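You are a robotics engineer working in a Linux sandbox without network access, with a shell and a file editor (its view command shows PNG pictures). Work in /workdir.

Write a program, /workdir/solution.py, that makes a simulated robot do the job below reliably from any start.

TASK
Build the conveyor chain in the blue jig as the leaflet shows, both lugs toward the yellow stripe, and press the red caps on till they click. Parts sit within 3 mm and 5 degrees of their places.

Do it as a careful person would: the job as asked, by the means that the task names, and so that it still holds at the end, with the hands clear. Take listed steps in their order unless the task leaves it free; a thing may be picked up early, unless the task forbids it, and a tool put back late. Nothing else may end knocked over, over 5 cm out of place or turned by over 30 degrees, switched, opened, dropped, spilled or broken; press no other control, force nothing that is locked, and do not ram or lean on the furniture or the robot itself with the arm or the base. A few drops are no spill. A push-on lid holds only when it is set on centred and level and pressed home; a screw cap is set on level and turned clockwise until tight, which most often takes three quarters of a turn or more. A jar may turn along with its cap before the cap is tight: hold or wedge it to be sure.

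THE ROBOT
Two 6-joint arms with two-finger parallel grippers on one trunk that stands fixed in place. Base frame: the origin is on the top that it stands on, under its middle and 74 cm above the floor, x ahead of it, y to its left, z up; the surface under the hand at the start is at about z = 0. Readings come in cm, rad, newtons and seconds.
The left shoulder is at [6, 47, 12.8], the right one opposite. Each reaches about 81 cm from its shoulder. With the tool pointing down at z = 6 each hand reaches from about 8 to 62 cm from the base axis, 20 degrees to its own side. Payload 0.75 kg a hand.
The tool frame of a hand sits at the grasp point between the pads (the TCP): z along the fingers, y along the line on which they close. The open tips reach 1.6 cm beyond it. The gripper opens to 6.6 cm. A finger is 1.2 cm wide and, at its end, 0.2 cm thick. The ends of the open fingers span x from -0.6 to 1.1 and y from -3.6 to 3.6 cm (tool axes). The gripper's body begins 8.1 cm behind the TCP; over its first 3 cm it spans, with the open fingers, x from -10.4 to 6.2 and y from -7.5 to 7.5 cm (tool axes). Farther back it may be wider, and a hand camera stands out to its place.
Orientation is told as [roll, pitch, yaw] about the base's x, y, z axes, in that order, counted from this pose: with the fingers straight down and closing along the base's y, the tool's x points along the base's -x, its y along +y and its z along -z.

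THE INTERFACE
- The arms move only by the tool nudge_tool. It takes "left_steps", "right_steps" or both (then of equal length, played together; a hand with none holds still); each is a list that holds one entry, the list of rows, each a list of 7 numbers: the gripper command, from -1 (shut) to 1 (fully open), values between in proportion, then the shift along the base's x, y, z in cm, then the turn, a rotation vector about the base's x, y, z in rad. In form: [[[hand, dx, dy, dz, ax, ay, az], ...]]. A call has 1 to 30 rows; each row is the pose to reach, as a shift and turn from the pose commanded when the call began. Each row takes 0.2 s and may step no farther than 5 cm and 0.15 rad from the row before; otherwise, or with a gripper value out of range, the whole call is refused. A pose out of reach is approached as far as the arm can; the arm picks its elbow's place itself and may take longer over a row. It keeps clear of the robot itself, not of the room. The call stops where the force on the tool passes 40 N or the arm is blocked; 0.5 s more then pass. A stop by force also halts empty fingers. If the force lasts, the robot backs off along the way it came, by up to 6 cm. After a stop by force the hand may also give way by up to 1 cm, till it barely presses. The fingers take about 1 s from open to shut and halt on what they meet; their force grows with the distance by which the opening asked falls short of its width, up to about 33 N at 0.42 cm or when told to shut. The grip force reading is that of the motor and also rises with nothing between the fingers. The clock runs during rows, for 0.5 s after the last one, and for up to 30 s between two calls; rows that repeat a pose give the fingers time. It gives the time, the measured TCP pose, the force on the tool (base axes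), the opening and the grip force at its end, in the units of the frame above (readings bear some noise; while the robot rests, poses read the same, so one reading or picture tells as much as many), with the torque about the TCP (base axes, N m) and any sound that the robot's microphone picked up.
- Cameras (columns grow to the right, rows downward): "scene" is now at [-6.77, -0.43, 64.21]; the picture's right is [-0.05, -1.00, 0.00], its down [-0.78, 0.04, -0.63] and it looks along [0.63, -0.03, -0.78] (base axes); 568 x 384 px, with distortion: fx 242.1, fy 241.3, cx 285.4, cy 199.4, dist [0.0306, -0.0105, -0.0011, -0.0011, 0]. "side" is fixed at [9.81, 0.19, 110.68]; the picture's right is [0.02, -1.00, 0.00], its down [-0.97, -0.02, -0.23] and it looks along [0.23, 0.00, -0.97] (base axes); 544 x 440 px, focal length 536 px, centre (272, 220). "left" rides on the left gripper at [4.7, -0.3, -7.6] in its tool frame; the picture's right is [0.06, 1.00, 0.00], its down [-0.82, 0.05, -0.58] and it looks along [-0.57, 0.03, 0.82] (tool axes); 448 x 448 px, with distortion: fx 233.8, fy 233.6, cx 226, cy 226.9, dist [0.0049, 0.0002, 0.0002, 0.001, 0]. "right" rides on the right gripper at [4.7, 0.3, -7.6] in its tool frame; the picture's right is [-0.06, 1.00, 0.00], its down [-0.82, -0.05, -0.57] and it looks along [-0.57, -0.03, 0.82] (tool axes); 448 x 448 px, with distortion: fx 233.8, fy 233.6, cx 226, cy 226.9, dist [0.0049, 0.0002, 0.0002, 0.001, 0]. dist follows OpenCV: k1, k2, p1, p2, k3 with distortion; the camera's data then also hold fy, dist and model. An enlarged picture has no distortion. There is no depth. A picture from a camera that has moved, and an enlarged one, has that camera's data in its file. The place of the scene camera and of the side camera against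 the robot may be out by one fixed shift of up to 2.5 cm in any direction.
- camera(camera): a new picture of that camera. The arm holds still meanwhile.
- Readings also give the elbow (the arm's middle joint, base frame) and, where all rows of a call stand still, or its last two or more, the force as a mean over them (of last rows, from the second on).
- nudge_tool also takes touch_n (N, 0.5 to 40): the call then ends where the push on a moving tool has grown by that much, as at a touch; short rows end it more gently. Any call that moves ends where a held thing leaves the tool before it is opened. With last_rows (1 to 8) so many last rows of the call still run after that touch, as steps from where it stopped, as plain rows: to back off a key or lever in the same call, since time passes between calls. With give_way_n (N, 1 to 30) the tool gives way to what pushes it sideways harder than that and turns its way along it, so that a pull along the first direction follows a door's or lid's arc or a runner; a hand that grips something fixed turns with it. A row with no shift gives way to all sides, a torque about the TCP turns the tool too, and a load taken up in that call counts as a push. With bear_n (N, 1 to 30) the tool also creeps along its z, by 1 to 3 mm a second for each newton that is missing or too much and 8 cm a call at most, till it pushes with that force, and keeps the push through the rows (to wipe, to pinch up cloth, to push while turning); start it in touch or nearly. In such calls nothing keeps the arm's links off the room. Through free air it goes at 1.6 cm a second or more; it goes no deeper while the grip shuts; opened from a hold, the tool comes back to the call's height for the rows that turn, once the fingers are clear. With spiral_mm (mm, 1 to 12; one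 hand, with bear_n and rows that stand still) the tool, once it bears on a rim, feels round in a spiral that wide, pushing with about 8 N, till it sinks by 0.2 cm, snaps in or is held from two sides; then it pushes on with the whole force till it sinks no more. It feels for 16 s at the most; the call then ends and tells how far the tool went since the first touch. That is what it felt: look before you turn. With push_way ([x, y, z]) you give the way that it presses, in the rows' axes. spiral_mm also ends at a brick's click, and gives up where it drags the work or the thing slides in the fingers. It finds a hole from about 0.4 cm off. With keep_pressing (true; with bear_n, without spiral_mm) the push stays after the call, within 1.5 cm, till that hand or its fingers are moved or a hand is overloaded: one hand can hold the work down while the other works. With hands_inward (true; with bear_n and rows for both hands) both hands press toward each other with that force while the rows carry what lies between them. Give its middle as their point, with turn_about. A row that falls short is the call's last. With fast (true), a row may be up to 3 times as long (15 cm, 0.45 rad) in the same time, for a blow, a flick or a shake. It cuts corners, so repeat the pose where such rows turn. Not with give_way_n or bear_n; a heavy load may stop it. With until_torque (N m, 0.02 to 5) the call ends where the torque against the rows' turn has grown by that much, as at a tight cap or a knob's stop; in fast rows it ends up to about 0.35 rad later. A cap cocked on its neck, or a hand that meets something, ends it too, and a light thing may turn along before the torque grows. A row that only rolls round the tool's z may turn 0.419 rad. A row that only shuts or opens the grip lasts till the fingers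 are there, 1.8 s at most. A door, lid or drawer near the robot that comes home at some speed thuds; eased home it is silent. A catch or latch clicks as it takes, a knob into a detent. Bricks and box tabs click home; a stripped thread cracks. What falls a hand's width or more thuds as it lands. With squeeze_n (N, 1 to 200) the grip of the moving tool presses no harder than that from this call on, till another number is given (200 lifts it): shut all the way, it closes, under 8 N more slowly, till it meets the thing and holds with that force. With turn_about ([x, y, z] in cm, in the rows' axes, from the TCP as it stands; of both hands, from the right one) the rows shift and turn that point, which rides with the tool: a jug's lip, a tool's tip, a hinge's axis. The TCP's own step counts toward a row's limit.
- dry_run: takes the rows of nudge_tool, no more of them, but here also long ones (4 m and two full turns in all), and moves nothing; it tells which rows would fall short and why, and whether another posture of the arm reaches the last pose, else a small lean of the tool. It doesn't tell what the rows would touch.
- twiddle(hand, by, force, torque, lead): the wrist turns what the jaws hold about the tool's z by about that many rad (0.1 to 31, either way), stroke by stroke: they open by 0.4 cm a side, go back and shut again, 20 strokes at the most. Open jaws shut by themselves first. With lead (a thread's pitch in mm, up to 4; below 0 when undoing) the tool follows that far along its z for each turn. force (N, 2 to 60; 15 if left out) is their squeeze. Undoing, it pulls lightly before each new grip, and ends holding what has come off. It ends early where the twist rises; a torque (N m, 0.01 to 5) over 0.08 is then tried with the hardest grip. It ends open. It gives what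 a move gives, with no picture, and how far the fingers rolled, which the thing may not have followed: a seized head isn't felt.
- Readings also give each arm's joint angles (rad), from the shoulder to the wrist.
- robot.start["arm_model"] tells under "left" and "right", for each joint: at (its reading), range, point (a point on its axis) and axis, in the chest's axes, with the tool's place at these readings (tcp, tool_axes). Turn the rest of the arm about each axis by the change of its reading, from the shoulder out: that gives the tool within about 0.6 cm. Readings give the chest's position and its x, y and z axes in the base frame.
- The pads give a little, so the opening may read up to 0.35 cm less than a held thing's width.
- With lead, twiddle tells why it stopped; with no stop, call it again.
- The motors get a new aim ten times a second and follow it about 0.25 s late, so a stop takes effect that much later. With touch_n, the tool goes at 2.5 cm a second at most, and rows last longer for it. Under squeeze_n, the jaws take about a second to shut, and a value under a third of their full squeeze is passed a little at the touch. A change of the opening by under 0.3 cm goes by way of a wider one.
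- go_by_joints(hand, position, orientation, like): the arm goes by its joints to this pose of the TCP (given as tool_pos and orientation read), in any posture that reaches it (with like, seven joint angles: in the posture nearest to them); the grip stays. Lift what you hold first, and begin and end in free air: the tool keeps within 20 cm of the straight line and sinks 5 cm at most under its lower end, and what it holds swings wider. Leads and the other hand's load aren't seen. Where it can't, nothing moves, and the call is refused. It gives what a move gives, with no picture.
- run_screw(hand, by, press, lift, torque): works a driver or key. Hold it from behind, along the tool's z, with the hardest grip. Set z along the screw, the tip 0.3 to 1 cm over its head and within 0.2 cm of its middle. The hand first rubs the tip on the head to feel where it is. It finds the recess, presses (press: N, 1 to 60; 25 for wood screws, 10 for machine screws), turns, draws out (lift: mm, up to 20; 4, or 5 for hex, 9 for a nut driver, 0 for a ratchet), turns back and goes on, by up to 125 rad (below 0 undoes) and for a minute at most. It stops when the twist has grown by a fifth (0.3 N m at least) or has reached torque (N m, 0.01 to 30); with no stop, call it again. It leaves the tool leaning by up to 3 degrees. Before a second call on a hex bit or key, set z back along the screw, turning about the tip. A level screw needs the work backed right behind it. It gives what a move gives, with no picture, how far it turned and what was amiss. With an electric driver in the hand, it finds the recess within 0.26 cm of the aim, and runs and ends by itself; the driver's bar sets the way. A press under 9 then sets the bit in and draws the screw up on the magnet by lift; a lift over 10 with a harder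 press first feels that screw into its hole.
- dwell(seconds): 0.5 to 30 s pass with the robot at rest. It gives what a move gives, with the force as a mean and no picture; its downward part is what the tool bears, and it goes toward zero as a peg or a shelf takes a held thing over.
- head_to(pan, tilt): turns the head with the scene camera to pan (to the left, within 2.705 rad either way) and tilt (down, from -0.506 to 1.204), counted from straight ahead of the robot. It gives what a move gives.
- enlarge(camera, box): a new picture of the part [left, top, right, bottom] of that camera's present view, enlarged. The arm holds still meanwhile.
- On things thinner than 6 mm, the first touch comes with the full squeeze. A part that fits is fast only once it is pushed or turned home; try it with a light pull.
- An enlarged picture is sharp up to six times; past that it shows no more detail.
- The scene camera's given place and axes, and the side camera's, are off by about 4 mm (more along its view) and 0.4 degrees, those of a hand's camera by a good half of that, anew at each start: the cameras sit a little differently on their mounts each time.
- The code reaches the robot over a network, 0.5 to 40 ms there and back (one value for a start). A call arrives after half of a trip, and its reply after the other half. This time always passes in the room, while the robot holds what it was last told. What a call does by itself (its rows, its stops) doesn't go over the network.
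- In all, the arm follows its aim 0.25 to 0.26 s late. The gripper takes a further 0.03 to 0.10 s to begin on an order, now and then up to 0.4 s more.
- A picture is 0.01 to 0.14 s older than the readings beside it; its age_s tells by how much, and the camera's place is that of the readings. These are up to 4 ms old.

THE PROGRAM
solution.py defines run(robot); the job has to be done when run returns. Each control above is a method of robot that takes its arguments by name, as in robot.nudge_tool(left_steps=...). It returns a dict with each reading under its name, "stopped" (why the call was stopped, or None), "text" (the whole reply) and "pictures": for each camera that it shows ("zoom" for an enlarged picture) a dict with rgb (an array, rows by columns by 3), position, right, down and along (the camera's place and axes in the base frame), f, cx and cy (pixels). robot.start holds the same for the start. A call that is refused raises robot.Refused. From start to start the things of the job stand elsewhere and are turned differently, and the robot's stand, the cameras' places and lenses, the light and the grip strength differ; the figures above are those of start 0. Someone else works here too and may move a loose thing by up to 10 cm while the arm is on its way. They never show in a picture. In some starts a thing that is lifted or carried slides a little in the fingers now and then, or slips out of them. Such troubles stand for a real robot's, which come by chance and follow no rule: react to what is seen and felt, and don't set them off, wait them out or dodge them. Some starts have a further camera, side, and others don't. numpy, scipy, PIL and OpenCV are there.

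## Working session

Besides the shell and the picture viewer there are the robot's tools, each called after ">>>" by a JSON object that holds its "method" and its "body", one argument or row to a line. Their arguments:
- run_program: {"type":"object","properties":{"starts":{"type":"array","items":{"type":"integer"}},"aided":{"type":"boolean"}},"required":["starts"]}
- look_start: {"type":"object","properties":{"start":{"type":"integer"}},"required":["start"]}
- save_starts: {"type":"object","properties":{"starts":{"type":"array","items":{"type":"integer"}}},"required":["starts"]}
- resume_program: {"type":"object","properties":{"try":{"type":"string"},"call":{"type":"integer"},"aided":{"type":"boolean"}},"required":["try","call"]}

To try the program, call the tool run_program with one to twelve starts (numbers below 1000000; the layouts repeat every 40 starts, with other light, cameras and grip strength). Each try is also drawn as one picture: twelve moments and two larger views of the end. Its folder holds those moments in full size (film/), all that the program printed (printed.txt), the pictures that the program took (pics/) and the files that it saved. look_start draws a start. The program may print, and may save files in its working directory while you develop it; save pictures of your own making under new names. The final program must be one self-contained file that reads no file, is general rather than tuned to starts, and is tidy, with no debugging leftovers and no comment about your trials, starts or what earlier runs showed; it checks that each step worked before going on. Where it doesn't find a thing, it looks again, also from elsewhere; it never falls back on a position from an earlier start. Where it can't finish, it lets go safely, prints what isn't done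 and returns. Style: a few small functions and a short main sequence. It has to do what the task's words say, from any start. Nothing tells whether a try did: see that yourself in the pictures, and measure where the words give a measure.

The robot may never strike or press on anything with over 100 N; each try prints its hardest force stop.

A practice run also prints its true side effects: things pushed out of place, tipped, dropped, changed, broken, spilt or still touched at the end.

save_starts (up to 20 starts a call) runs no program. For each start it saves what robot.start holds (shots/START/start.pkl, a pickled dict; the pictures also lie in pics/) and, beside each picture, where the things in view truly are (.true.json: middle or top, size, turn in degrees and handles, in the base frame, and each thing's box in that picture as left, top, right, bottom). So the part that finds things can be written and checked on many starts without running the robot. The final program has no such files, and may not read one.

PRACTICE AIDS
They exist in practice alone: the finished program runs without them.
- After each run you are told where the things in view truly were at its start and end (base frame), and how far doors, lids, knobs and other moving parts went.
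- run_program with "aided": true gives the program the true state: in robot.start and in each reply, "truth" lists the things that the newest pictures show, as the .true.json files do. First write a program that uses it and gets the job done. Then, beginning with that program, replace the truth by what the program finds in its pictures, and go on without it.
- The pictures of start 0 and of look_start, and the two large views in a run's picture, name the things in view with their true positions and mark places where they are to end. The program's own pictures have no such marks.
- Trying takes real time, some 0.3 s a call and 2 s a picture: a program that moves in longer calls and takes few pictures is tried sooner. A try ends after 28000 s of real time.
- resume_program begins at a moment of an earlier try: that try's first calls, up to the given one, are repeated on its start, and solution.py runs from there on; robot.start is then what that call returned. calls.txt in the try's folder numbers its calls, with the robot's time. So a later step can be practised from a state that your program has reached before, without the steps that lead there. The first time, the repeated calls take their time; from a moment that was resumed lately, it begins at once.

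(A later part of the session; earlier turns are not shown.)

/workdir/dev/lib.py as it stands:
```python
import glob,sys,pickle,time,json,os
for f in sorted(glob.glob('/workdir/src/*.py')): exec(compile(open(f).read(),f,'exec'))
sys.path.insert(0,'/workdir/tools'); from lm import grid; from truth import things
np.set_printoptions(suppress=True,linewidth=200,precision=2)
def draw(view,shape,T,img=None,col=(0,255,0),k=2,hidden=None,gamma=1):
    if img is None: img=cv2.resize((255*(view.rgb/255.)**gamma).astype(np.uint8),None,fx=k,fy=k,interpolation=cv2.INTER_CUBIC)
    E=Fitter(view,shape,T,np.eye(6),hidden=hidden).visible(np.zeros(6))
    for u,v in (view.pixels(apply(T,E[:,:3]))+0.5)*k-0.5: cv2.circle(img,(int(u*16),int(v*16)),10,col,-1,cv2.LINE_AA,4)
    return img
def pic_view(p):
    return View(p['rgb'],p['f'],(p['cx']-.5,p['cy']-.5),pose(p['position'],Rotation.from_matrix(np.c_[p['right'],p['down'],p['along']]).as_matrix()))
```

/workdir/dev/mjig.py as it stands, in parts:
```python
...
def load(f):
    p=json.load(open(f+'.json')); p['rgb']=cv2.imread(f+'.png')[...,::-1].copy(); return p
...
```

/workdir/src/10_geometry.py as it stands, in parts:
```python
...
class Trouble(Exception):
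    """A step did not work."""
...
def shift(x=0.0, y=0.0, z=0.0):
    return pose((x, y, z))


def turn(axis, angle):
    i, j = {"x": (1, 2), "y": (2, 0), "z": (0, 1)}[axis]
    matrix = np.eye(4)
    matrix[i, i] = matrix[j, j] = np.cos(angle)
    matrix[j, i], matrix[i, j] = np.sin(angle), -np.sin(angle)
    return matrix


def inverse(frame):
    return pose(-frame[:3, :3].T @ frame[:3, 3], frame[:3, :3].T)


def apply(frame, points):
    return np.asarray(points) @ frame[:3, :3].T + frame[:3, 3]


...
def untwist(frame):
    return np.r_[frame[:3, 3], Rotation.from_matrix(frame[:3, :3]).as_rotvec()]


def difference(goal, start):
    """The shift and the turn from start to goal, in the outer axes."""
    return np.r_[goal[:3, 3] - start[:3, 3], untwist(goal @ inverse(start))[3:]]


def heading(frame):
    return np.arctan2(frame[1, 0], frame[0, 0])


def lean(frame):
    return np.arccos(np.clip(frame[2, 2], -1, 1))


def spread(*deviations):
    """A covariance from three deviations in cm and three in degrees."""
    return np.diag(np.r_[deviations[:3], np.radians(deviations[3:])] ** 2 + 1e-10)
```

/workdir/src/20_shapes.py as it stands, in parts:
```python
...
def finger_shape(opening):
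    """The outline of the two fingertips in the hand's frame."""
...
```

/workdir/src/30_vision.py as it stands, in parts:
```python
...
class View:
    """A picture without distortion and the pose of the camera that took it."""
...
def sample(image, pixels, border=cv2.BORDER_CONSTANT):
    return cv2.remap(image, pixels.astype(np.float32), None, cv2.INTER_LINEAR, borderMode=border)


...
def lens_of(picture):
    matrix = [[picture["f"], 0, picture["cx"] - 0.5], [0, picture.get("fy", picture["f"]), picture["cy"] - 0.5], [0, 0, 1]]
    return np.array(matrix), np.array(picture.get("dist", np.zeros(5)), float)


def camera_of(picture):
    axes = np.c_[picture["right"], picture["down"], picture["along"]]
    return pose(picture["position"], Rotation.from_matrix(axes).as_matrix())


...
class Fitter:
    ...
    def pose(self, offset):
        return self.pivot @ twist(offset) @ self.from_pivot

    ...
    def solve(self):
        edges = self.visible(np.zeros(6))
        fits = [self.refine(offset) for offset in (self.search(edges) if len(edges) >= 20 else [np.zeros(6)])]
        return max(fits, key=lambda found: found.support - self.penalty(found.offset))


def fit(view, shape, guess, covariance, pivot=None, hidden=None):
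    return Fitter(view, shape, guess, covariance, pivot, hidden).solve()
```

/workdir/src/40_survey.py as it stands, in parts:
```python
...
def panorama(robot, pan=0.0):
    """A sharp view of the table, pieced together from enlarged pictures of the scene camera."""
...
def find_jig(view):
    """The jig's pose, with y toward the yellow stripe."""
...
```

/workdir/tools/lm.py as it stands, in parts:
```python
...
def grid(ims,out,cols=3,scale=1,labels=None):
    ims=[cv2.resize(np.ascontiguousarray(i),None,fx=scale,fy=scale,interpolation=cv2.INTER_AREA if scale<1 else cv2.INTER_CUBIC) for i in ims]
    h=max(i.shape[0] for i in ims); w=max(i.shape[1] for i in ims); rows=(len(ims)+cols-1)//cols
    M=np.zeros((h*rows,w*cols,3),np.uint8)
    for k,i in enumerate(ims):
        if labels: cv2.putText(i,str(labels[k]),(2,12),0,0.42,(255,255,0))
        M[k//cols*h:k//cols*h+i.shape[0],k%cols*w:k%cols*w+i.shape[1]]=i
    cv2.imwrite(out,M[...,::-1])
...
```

View /workdir/view/a.png

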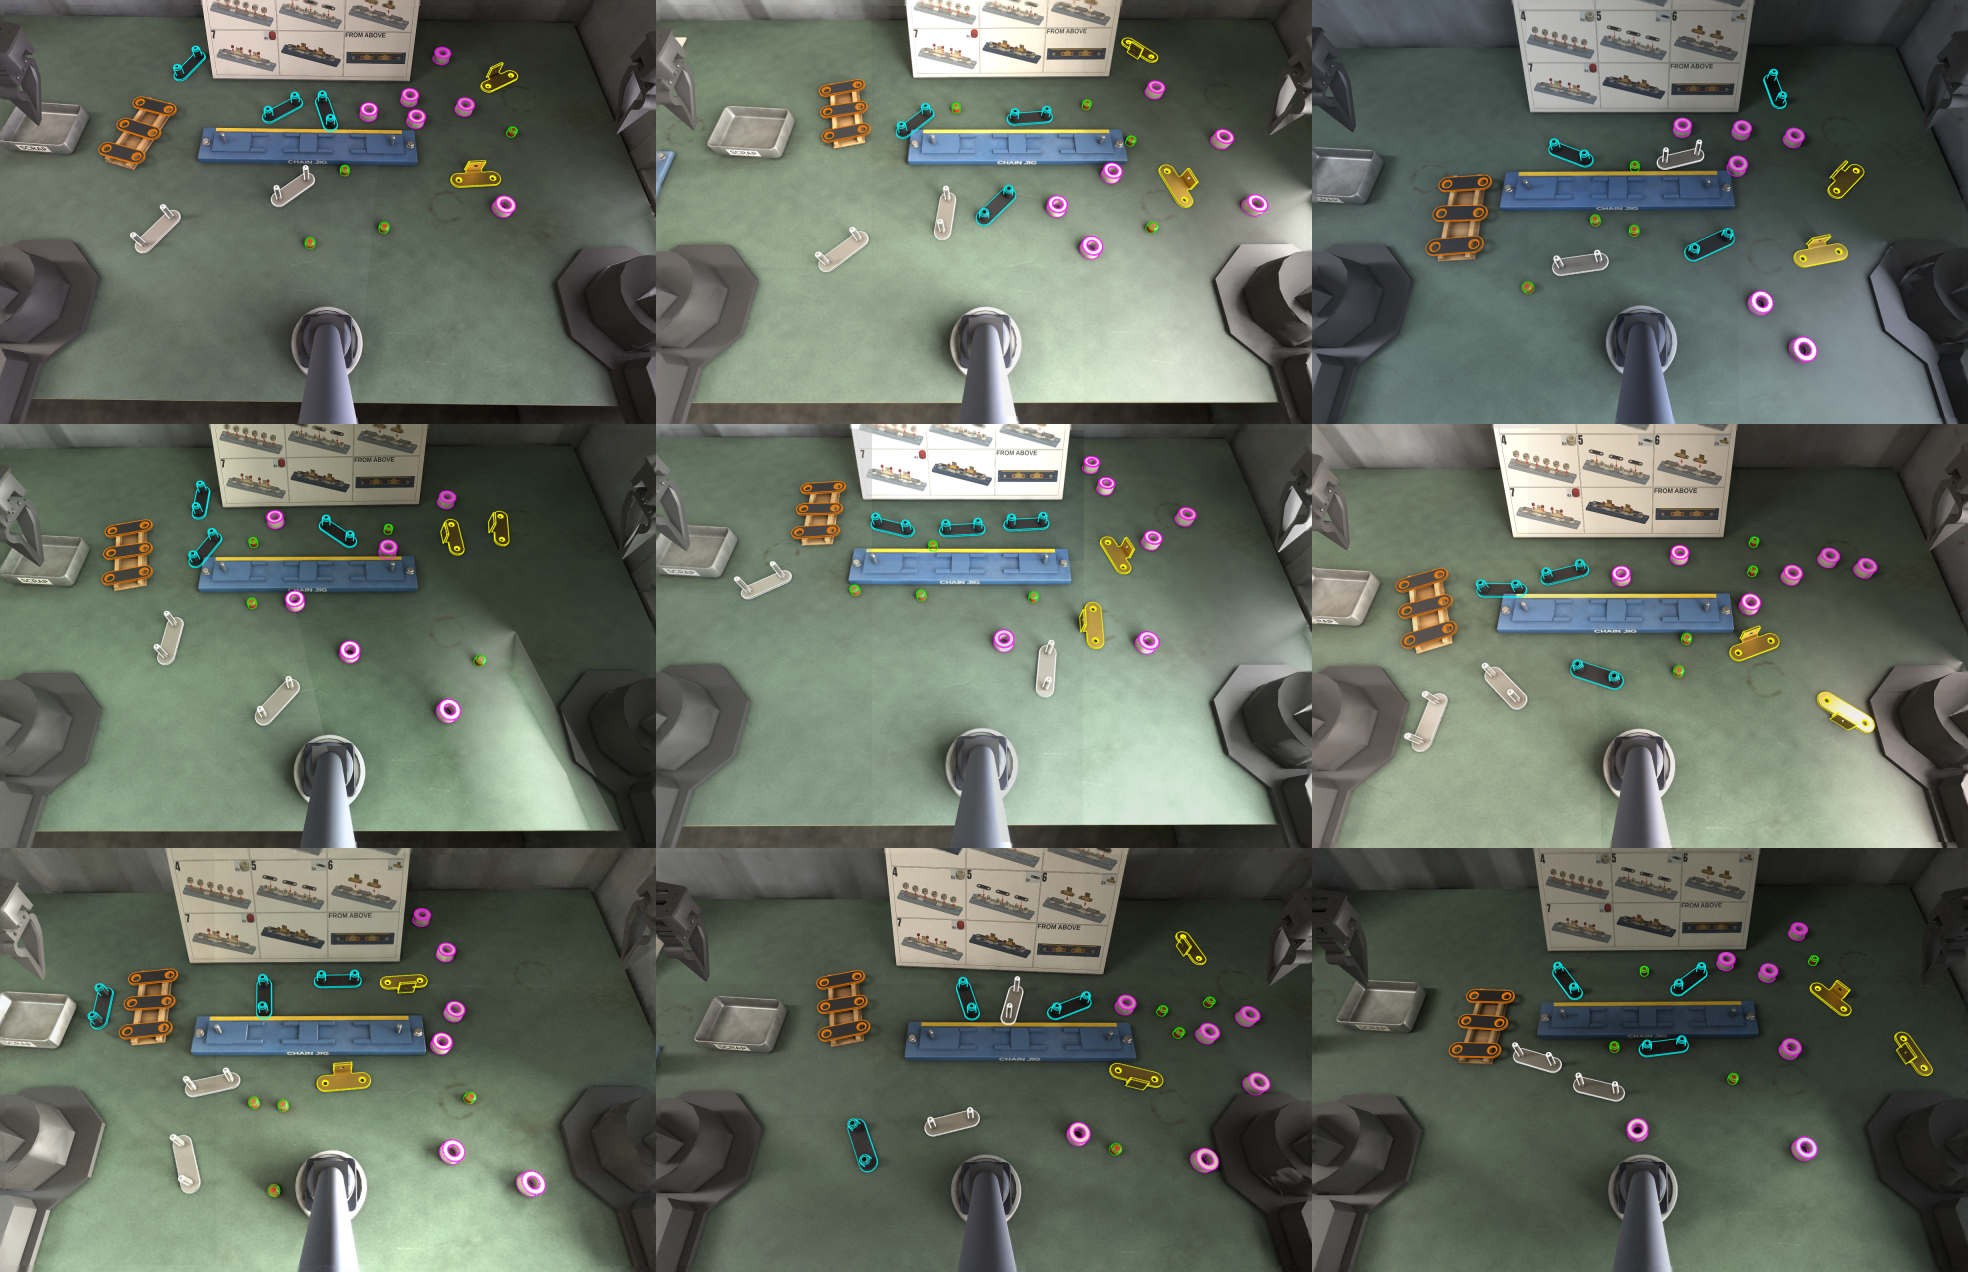

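```bash
cd /workdir && cat > src/50_arm.py <<'EOF'
# ---------------------------------------------------------------- the arms

# The hand's frame lies between the fingertips: z points to the wrist, x to the camera's side.
HAND_IN_TOOL = pose((0.25, 0, 1.6), np.diag([1.0, -1, -1]))
TOOL_IN_HAND = inverse(HAND_IN_TOOL)
WRIST_IN_HAND = TOOL_IN_HAND @ shift(z=-19.98)
UPPER_ARM, FOREARM, KINK = np.hypot(30, 5.955), 30.0, np.arctan2(5.955, 30)
LOWEST = np.array([-3.0, -1.75, KINK + 0.2, -3.0, 0.1, -3.0])
HIGHEST = np.array([3.0, 1.2, 3.05, 3.0, 2.15, 3.0])
STICTION = np.array([0.004, 0.012, 0.005, 0.0035, 0.003, 0.003])
STIFFNESS = np.array([4000, 20000, 20000, 1200, 5000, 800])  # N cm / rad
WIDEST = 6.6


def forward(shoulder, joints):
    """The hand's pose at the joint angles."""
    waist, lift, elbow, roll, bend, spin = joints
    return (pose(shoulder) @ turn("z", waist) @ turn("y", lift + KINK) @ shift(z=UPPER_ARM) @ turn("y", elbow - KINK)
            @ shift(z=FOREARM) @ turn("z", roll) @ turn("y", bend) @ turn("z", spin) @ inverse(WRIST_IN_HAND))


def backward(shoulder, hand):
    """The joint angles for a pose of the hand; the elbow is straight where it is too far."""
    x, y, z = (hand @ WRIST_IN_HAND)[:3, 3] - shoulder
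    cosine = np.clip((x * x + y * y + z * z - UPPER_ARM ** 2 - FOREARM ** 2) / (2 * UPPER_ARM * FOREARM), -1, 1)
    waist, elbow = np.arctan2(y, x), np.arccos(cosine)
    lift = np.arctan2(np.hypot(x, y), z) - np.arctan2(FOREARM * np.sin(elbow), UPPER_ARM + FOREARM * cosine)
    wrist = turn("y", -lift - elbow) @ turn("z", -waist) @ hand @ WRIST_IN_HAND
    return np.array([waist, lift - KINK, elbow + KINK, np.arctan2(wrist[1, 2], wrist[0, 2]), lean(wrist),
                     np.arctan2(wrist[2, 1], -wrist[2, 0])])


class Arm:
    """An arm that learns, from its camera, by how much its joints and its base are off their readings."""

    def __init__(self, robot, side):
        self.robot, self.side, self.sign = robot, side, 1 if side == "left" else -1
        self.shoulder = np.array([6, 47 * self.sign, 12.8])
        self.errors = np.zeros(9)
        self.doubt = np.diag(np.r_[np.radians([0.5, 0.4, 0.4, 2.5, 2.5, 2.5]), 1, 1, 0.3] ** 2)
        self.read(robot.start)
        self.aim, self.sag, self.opening = self.tool, np.zeros(6), WIDEST
        self.mount = TOOL_IN_HAND @ inverse(self.tool) @ camera_of(robot.start["pictures"][side])
        self.home = shift(22, 38 * self.sign, 23) @ turn("z", np.pi)

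    def read(self, reply):
        axes = Rotation.from_euler("xyz", reply[self.side + "_orientation"]).as_matrix() @ np.diag([-1, 1, -1])
        self.tool = pose(reply[self.side + "_tool_pos"], axes)
        self.joints = backward(self.shoulder, self.tool @ HAND_IN_TOOL)
        self.width = reply[self.side + "_grip_width"]

    def hand_at(self, joints, errors=None):
        errors = self.errors if errors is None else errors
        return forward(self.shoulder + errors[6:], joints + errors[:6])

    def joints_for(self, hand):
        return backward(self.shoulder + self.errors[6:], hand) - self.errors[:6]

    @property
    def hand(self):
        return self.hand_at(self.joints)

    def jacobian(self):
        return np.array([difference(self.hand_at(self.joints + step), self.hand) for step in 1e-4 * np.eye(6)]).T / 1e-4

    def play(self, postures, **options):
        """Aims the motors at each posture in turn, and notes how far the joints then hang back."""
        tools = [forward(self.shoulder, np.clip(joints, LOWEST, HIGHEST)) @ TOOL_IN_HAND for joints in postures]
        rows = [[2 * self.opening / WIDEST - 1, *difference(tool, self.aim).tolist()] for tool in tools]
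        before = self.joints
        reply = self.robot.nudge_tool(**{self.side + "_steps": [rows]}, **options)
        self.read(reply)
        if reply["stopped"] or "out of reach" in reply["text"]:
            self.aim = self.tool
            raise Trouble(f"the {self.side} arm stopped: {reply['stopped'] or 'out of reach'}")
        self.aim = tools[-1]
        lag, moved = self.aimed() - self.joints, self.joints - before
        self.sag = np.clip(self.sag - moved, lag - STICTION, lag + STICTION)
        return reply

    def aimed(self):
        return backward(self.shoulder, self.aim @ HAND_IN_TOOL)

    def way(self, start, goal, pace):
        """Postures along which the wrist goes straight and the fingertips rise or sink evenly."""
        first, last = self.joints_for(start), self.joints_for(goal)
        ends = [np.r_[(hand @ WRIST_IN_HAND)[:2, 3], hand[2, 3]] for hand in (start, goal)]
        hands = []
        for share in np.linspace(0, 1, 17):
            hand = self.hand_at(first + share * (last - first))
            hands.append(shift(*ends[0] + share * (ends[1] - ends[0]) - np.r_[(hand @ WRIST_IN_HAND)[:2, 3], hand[2, 3]]) @ hand)
        steps = np.array([difference(*pair) for pair in zip(hands[1:], hands)]).reshape(-1, 2, 3)
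        rows = np.r_[0, np.cumsum((np.linalg.norm(steps, axis=2) / (pace, 0.12)).max(1))]
        marks = np.linspace(0, rows[-1], int(rows[-1]) + 2)[1:]
        return np.array([np.interp(marks, rows, angles) for angles in zip(*map(self.joints_for, hands))]).T

    def move(self, goal, pace=3.5):
        """Moves the hand, aiming beyond the goal by what the joints will hang back."""
        postures = self.way(self.hand, goal, pace)
        lead = self.sag + STICTION * np.clip((postures[-1] - np.vstack([self.joints, postures])[-2]) / 0.0015, -1, 1)
        postures = postures + np.linspace(self.aimed() - self.joints, lead, len(postures) + 1)[1:]
        for batch in np.array_split(np.vstack([postures, postures[-1]]), len(postures) // 29 + 1):
            self.play(batch)

    def settle(self, goal, within=0.08, tries=4):
        """Moves the hand and corrects it till it reads close to the goal."""
        for _ in range(tries):
            self.move(goal, 1.5)
            miss = difference(goal, self.hand)
            if np.hypot(*miss[:2]) < within and abs(miss[2]) < 2 * within and np.linalg.norm(miss[3:]) < within / 5:
                break

    def grip(self, opening, **options):
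        self.opening = min(opening, WIDEST)
        self.play([self.aimed()] * 2, **options)

    def look(self, point, radius):
        """An enlarged picture of what lies within the radius of a point."""
        camera = self.hand @ self.mount
        whole = self.robot.start["pictures"][self.side]
        seen, size = apply(inverse(camera), point), np.array(whole["rgb"].shape[1::-1])
        half = np.clip(whole["f"] * radius / seen[2], size.min() / 8, size.min() / 2)
        middle = np.clip(whole["f"] * seen[:2] / seen[2] + (whole["cx"], whole["cy"]), half, size - half)
        box = np.r_[middle - half, middle + half].astype(int).tolist()
        picture = self.robot.enlarge(camera=self.side, box=box)["pictures"]["zoom"]
        return View(picture["rgb"], picture["f"], lens_of(picture)[0][:2, 2], camera)

    def screen(self, view):
        """A test for the points that the fingers hide in a view just taken."""
        mask = np.zeros(view.rgb.shape[:2], np.uint8)
        corners = np.array([(-0.6, -0.04, -0.05), (0.6, -0.04, -0.05), (0.65, 0.3, -0.05), (2.5, 2.1, 7), (1.5, 3, 8.5), (-1.5, -0.04, 8)])
        for side in (-1, 1):
            pixels = view.pixels(apply(view.camera @ inverse(self.mount), (corners + (0, self.width / 2, 0)) * (1, side, 1)))
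            cv2.fillConvexPoly(mask, cv2.convexHull(np.round(pixels).astype(np.int32)), 1)
        return lambda points: sample(mask, view.pixels(points)[None])[0] > 0

    def learn(self, view, shape, guess, leeway, hidden):
        """Fits a thing whose pose is known to within the leeway, and corrects the arm and the view by it."""
        hand, near = self.hand, pose(np.r_[self.hand[:2, 3], guess[2, 3]])
        effect = np.array([untwist(inverse(near) @ hand @ inverse(self.hand_at(self.joints, self.errors + step)) @ near)
                           for step in 1e-4 * np.eye(9)]).T / 1e-4
        expected = effect @ self.doubt @ effect.T + leeway + spread(0.25, 0.25, 0.25, 0.6, 0.6, 0.6)
        found = fit(view, shape, guess, expected, near, hidden)
        if found.support > SURE and found.offset @ np.linalg.solve(expected, found.offset) < 25:
            gain = self.doubt @ effect.T @ np.linalg.inv(expected)
            self.errors = self.errors + gain @ found.offset
            self.doubt = self.doubt - gain @ (expected - found.covariance) @ gain.T
            correction = self.hand @ inverse(hand)
            view.camera, found.pose = correction @ view.camera, correction @ found.pose
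        return found
EOF
sed -i 's/^# -* fitting shapes to pictures/&\n\nSURE = 0.5  # the share of its edges that a picture must show of a thing\n/' src/30_vision.py
cat > dev/t5.py <<'EOF'
exec(open('/workdir/dev/lib.py').read())
class Replay:
    def __init__(s,L,st): s.L=list(L); s.start=st
    def head_to(s,**k): pass
    def camera(s,camera): return dict(pictures={camera:s.L.pop(0)['pic']})
    def enlarge(s,**k): return dict(pictures={'zoom':s.L.pop(0)['pic']})
ims=[]
for s in [int(a) for a in sys.argv[1:]] or (0,1,3,7,8,12,17,18,19):
    L=pickle.load(open(f'runs/007_start{s}/log.pkl','rb'))[0]
    R=Replay(L,pickle.load(open(f'shots/{s}/start.pkl','rb')))
    v=panorama(R); J=find_jig(v); J=shift(*J[:2,3])@turn('z',heading(J))
    A={k:Arm(R,k) for k in('left','right')}
    while R.L:
        l=R.L[0]; a=A[l['side']]; a.read(l['r']); v=a.look(a.hand[:3,3],5); h=a.screen(v)
        g=fit(v,finger_shape(a.width),a.hand,spread(.25,.25,.3,.2,.2,.2))
        im=draw(v,finger_shape(a.width),g.pose,k=1,col=(255,0,0))
        f=a.learn(v,JIG,J,0,h); f2=fit(v,JIG,f.pose,spread(.1,.1,.1,.5,.5,.5),pose(a.hand[:3,3]*[1,1,0]),h)
        print(s,a.side[0],'%.2f %.2f'%(f.support,f2.support),f.offset[:3],np.degrees(f.offset[3:]),np.degrees(a.errors[3:6]).round(1),a.errors[6:].round(1),'fing %.2f'%g.support,g.offset[:3])
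        ims.append(draw(v,JIG,f.pose,im,k=1,hidden=h))
grid(ims[:16],'view/a.png',4,1)
EOF
python dev/t5.py 0 8 17 19
```

```text
0 l 0.81 0.81 [-0.32 -0.93  0.39] [-3.07  0.15 -0.32] [ 2.3  1.3 -0.9] [ 0.2 -0.6 -0.1] fing 0.78 [0.15 0.13 0.  ]
0 l 0.76 0.76 [ 0.21 -0.27  0.03] [-0.25  0.19 -0.06] [ 2.4  1.3 -1. ] [ 0.  -0.5 -0.1] fing 0.82 [0.16 0.12 0.01]
0 l 0.82 0.82 [-0.07  0.02  0.  ] [-0.32 -0.1  -0.  ] [ 2.5  1.4 -1. ] [ 0.1 -0.6 -0.1] fing 0.75 [ 0.15  0.12 -0.02]
0 l 0.80 0.81 [ 0.23  0.22 -0.01] [-0.22 -0.62  0.34] [ 2.5  1.6 -1.2] [ 0.2 -0.6 -0.1] fing 0.73 [ 0.15  0.14 -0.01]
0 r 0.79 0.79 [ 0.34  0.14 -0.06] [0.07 1.3  2.86] [-0.8 -0.6  2.8] [-0.9 -0.1  0. ] fing 0.87 [-0.11 -0.05 -0.33]
0 r 0.82 0.82 [ 0.19 -0.39 -0.02] [-0.28  0.1   0.1 ] [-0.8 -0.8  2.9] [-1. -0.  0.] fing 0.86 [-0.11 -0.04 -0.34]
0 r 0.80 0.80 [0.19 0.14 0.06] [ 0.26 -0.03  0.1 ] [-0.8 -0.7  3. ] [-1. -0.  0.] fing 0.82 [-0.11 -0.05 -0.38]
0 r 0.76 0.76 [-0.19  0.25  0.  ] [0.13 0.21 0.1 ] [-0.8 -0.8  2.9] [-1.1 -0.   0. ] fing 0.84 [-0.11 -0.06 -0.34]
8 l 0.78 0.78 [0.96 0.1  0.17] [ 2.4  -1.13  1.58] [-2.3 -0.5  2.1] [-0.3  1.  -0.1] fing 0.80 [ 0.06 -0.1  -0.02]
8 l 0.83 0.83 [-0.24 -0.25  0.06] [-0.09 -0.06  0.11] [-2.3 -0.4  2.2] [-0.2  1.1 -0.1] fing 0.76 [ 0.06 -0.11 -0.04]
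8 l 0.79 0.79 [-0.09 -0.01  0.03] [-0.05  0.18  0.12] [-2.3 -0.5  2.2] [-0.2  1.1 -0.1] fing 0.72 [ 0.06 -0.1  -0.06]
8 l 0.77 0.77 [-0.01  0.02 -0.08] [ 0.28 -0.17  0.08] [-2.4 -0.4  2.3] [-0.1  1.1 -0.1] fing 0.75 [ 0.05 -0.09 -0.05]
8 r 0.82 0.82 [ 0.85 -0.43  0.62] [ 0.15 -2.7  -0.21] [ 1.8  1.2 -0.4] [ 0.5  0.4 -0.2] fing 0.59 [ 0.62 -0.16  0.47]
8 r 0.81 0.81 [0.15 1.22 0.02] [-0.17 -0.28  0.24] [ 2.1  1.1 -0.4] [ 0.5 -0.3 -0.1] fing 0.65 [ 0.61 -0.14  0.48]
8 r 0.80 0.80 [-0.67  0.15  0.03] [ 0.01 -0.08 -0.17] [ 2.1  1.2 -0.6] [ 0.7 -0.3 -0.1] fing 0.57 [ 0.62 -0.14  0.46]
8 r 0.78 0.78 [-0.03 -0.72 -0.21] [ 0.04 -0.23 -0.48] [ 2.2  1.5 -0.7] [ 0.7 -0.1 -0.2] fing 0.59 [ 0.6  -0.16  0.44]
17 l 0.82 0.82 [-0.18  0.34  0.53] [-1.19 -0.22  1.38] [0.6 0.5 1. ] [ 0.2 -0.8 -0.2] fing 0.72 [0.26 0.03 0.03]
17 l 0.82 0.82 [-0.11 -0.54  0.07] [ 0.23  0.15 -0.06] [0.5 0.3 1.1] [ 0.3 -0.5 -0.2] fing 0.73 [0.26 0.02 0.04]
17 l 0.82 0.82 [-0.29 -0.01  0.03] [-0.14  0.19  0.05] [0.6 0.3 1.1] [ 0.3 -0.5 -0.2] fing 0.74 [ 0.25  0.02 -0.02]
17 l 0.73 0.73 [ 0.01  0.25 -0.03] [-0.35 -0.19  0.2 ] [0.6 0.5 1.1] [ 0.4 -0.6 -0.2] fing 0.73 [0.27 0.02 0.06]
17 r 0.81 0.81 [-0.02  0.31  0.43] [-0.26  0.02  2.22] [ 0.2 -0.5  1.9] [-0.  -0.4 -0.2] fing 0.76 [-0.02  0.11 -0.02]
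17 r 0.86 0.86 [-0.22 -0.08 -0.01] [-0.88  0.54  0.17] [ 0.1 -1.   2.1] [-0.1 -0.6 -0.2] fing 0.71 [-0.03  0.13 -0.04]
17 r 0.84 0.84 [ 0.04 -0.08 -0.01] [-0.13  0.18  0.  ] [ 0.  -1.   2.1] [-0.1 -0.6 -0.2] fing 0.80 [-0.03  0.12 -0.08]
17 r 0.79 0.80 [0.12 0.12 0.02] [ 0.33 -0.19 -0.04] [ 0.  -0.9  2.2] [-0.1 -0.6 -0.2] fing 0.69 [-0.02  0.12 -0.02]
19 l 0.81 0.81 [-0.76  0.12  0.32] [-1.92  2.34  0.42] [ 2.8 -0.2 -0.4] [-0.4 -0.9 -0.1] fing 0.77 [ 0.18  0.28 -0.2 ]
19 l 0.77 0.76 [ 0.48 -0.38  0.13] [-0.3   0.03 -0.21] [ 2.8 -0.3 -0.5] [-0.6 -0.8 -0.1] fing 0.76 [ 0.18  0.27 -0.19]
19 l 0.81 0.81 [-0.18 -0.25  0.03] [-0.22 -0.37 -0.08] [ 2.7 -0.1 -0.4] [-0.5 -0.7 -0.1] fing 0.81 [ 0.18  0.28 -0.2 ]
19 l 0.78 0.78 [-0.21  0.25 -0.03] [-0.37 -0.21  0.13] [ 2.7  0.  -0.4] [-0.5 -0.9 -0.1] fing 0.74 [ 0.16  0.3  -0.26]
19 r 0.79 0.79 [-0.17  1.56  0.2 ] [ 2.01  0.69 -2.3 ] [-1.9  1.  -1.6] [-0.2 -0.4 -0.1] fing 0.84 [-0.19  0.11 -0.16]
19 r 0.76 0.76 [-0.39 -0.46 -0.03] [-0.21  0.14 -0.04] [-2.   0.9 -1.6] [-0.  -0.2 -0.1] fing 0.84 [-0.19  0.12 -0.16]
19 r 0.80 0.80 [ 0.17 -0.1   0.11] [ 0.01 -0.24 -0.01] [-1.9  0.9 -1.6] [-0.  -0.2 -0.1] fing 0.78 [-0.2   0.11 -0.17]
19 r 0.78 0.78 [0.1  0.31 0.05] [ 0.25 -0.25 -0.26] [-1.9  1.  -1.5] [ 0.  -0.2 -0.1] fing 0.87 [-0.19  0.11 -0.16]
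```

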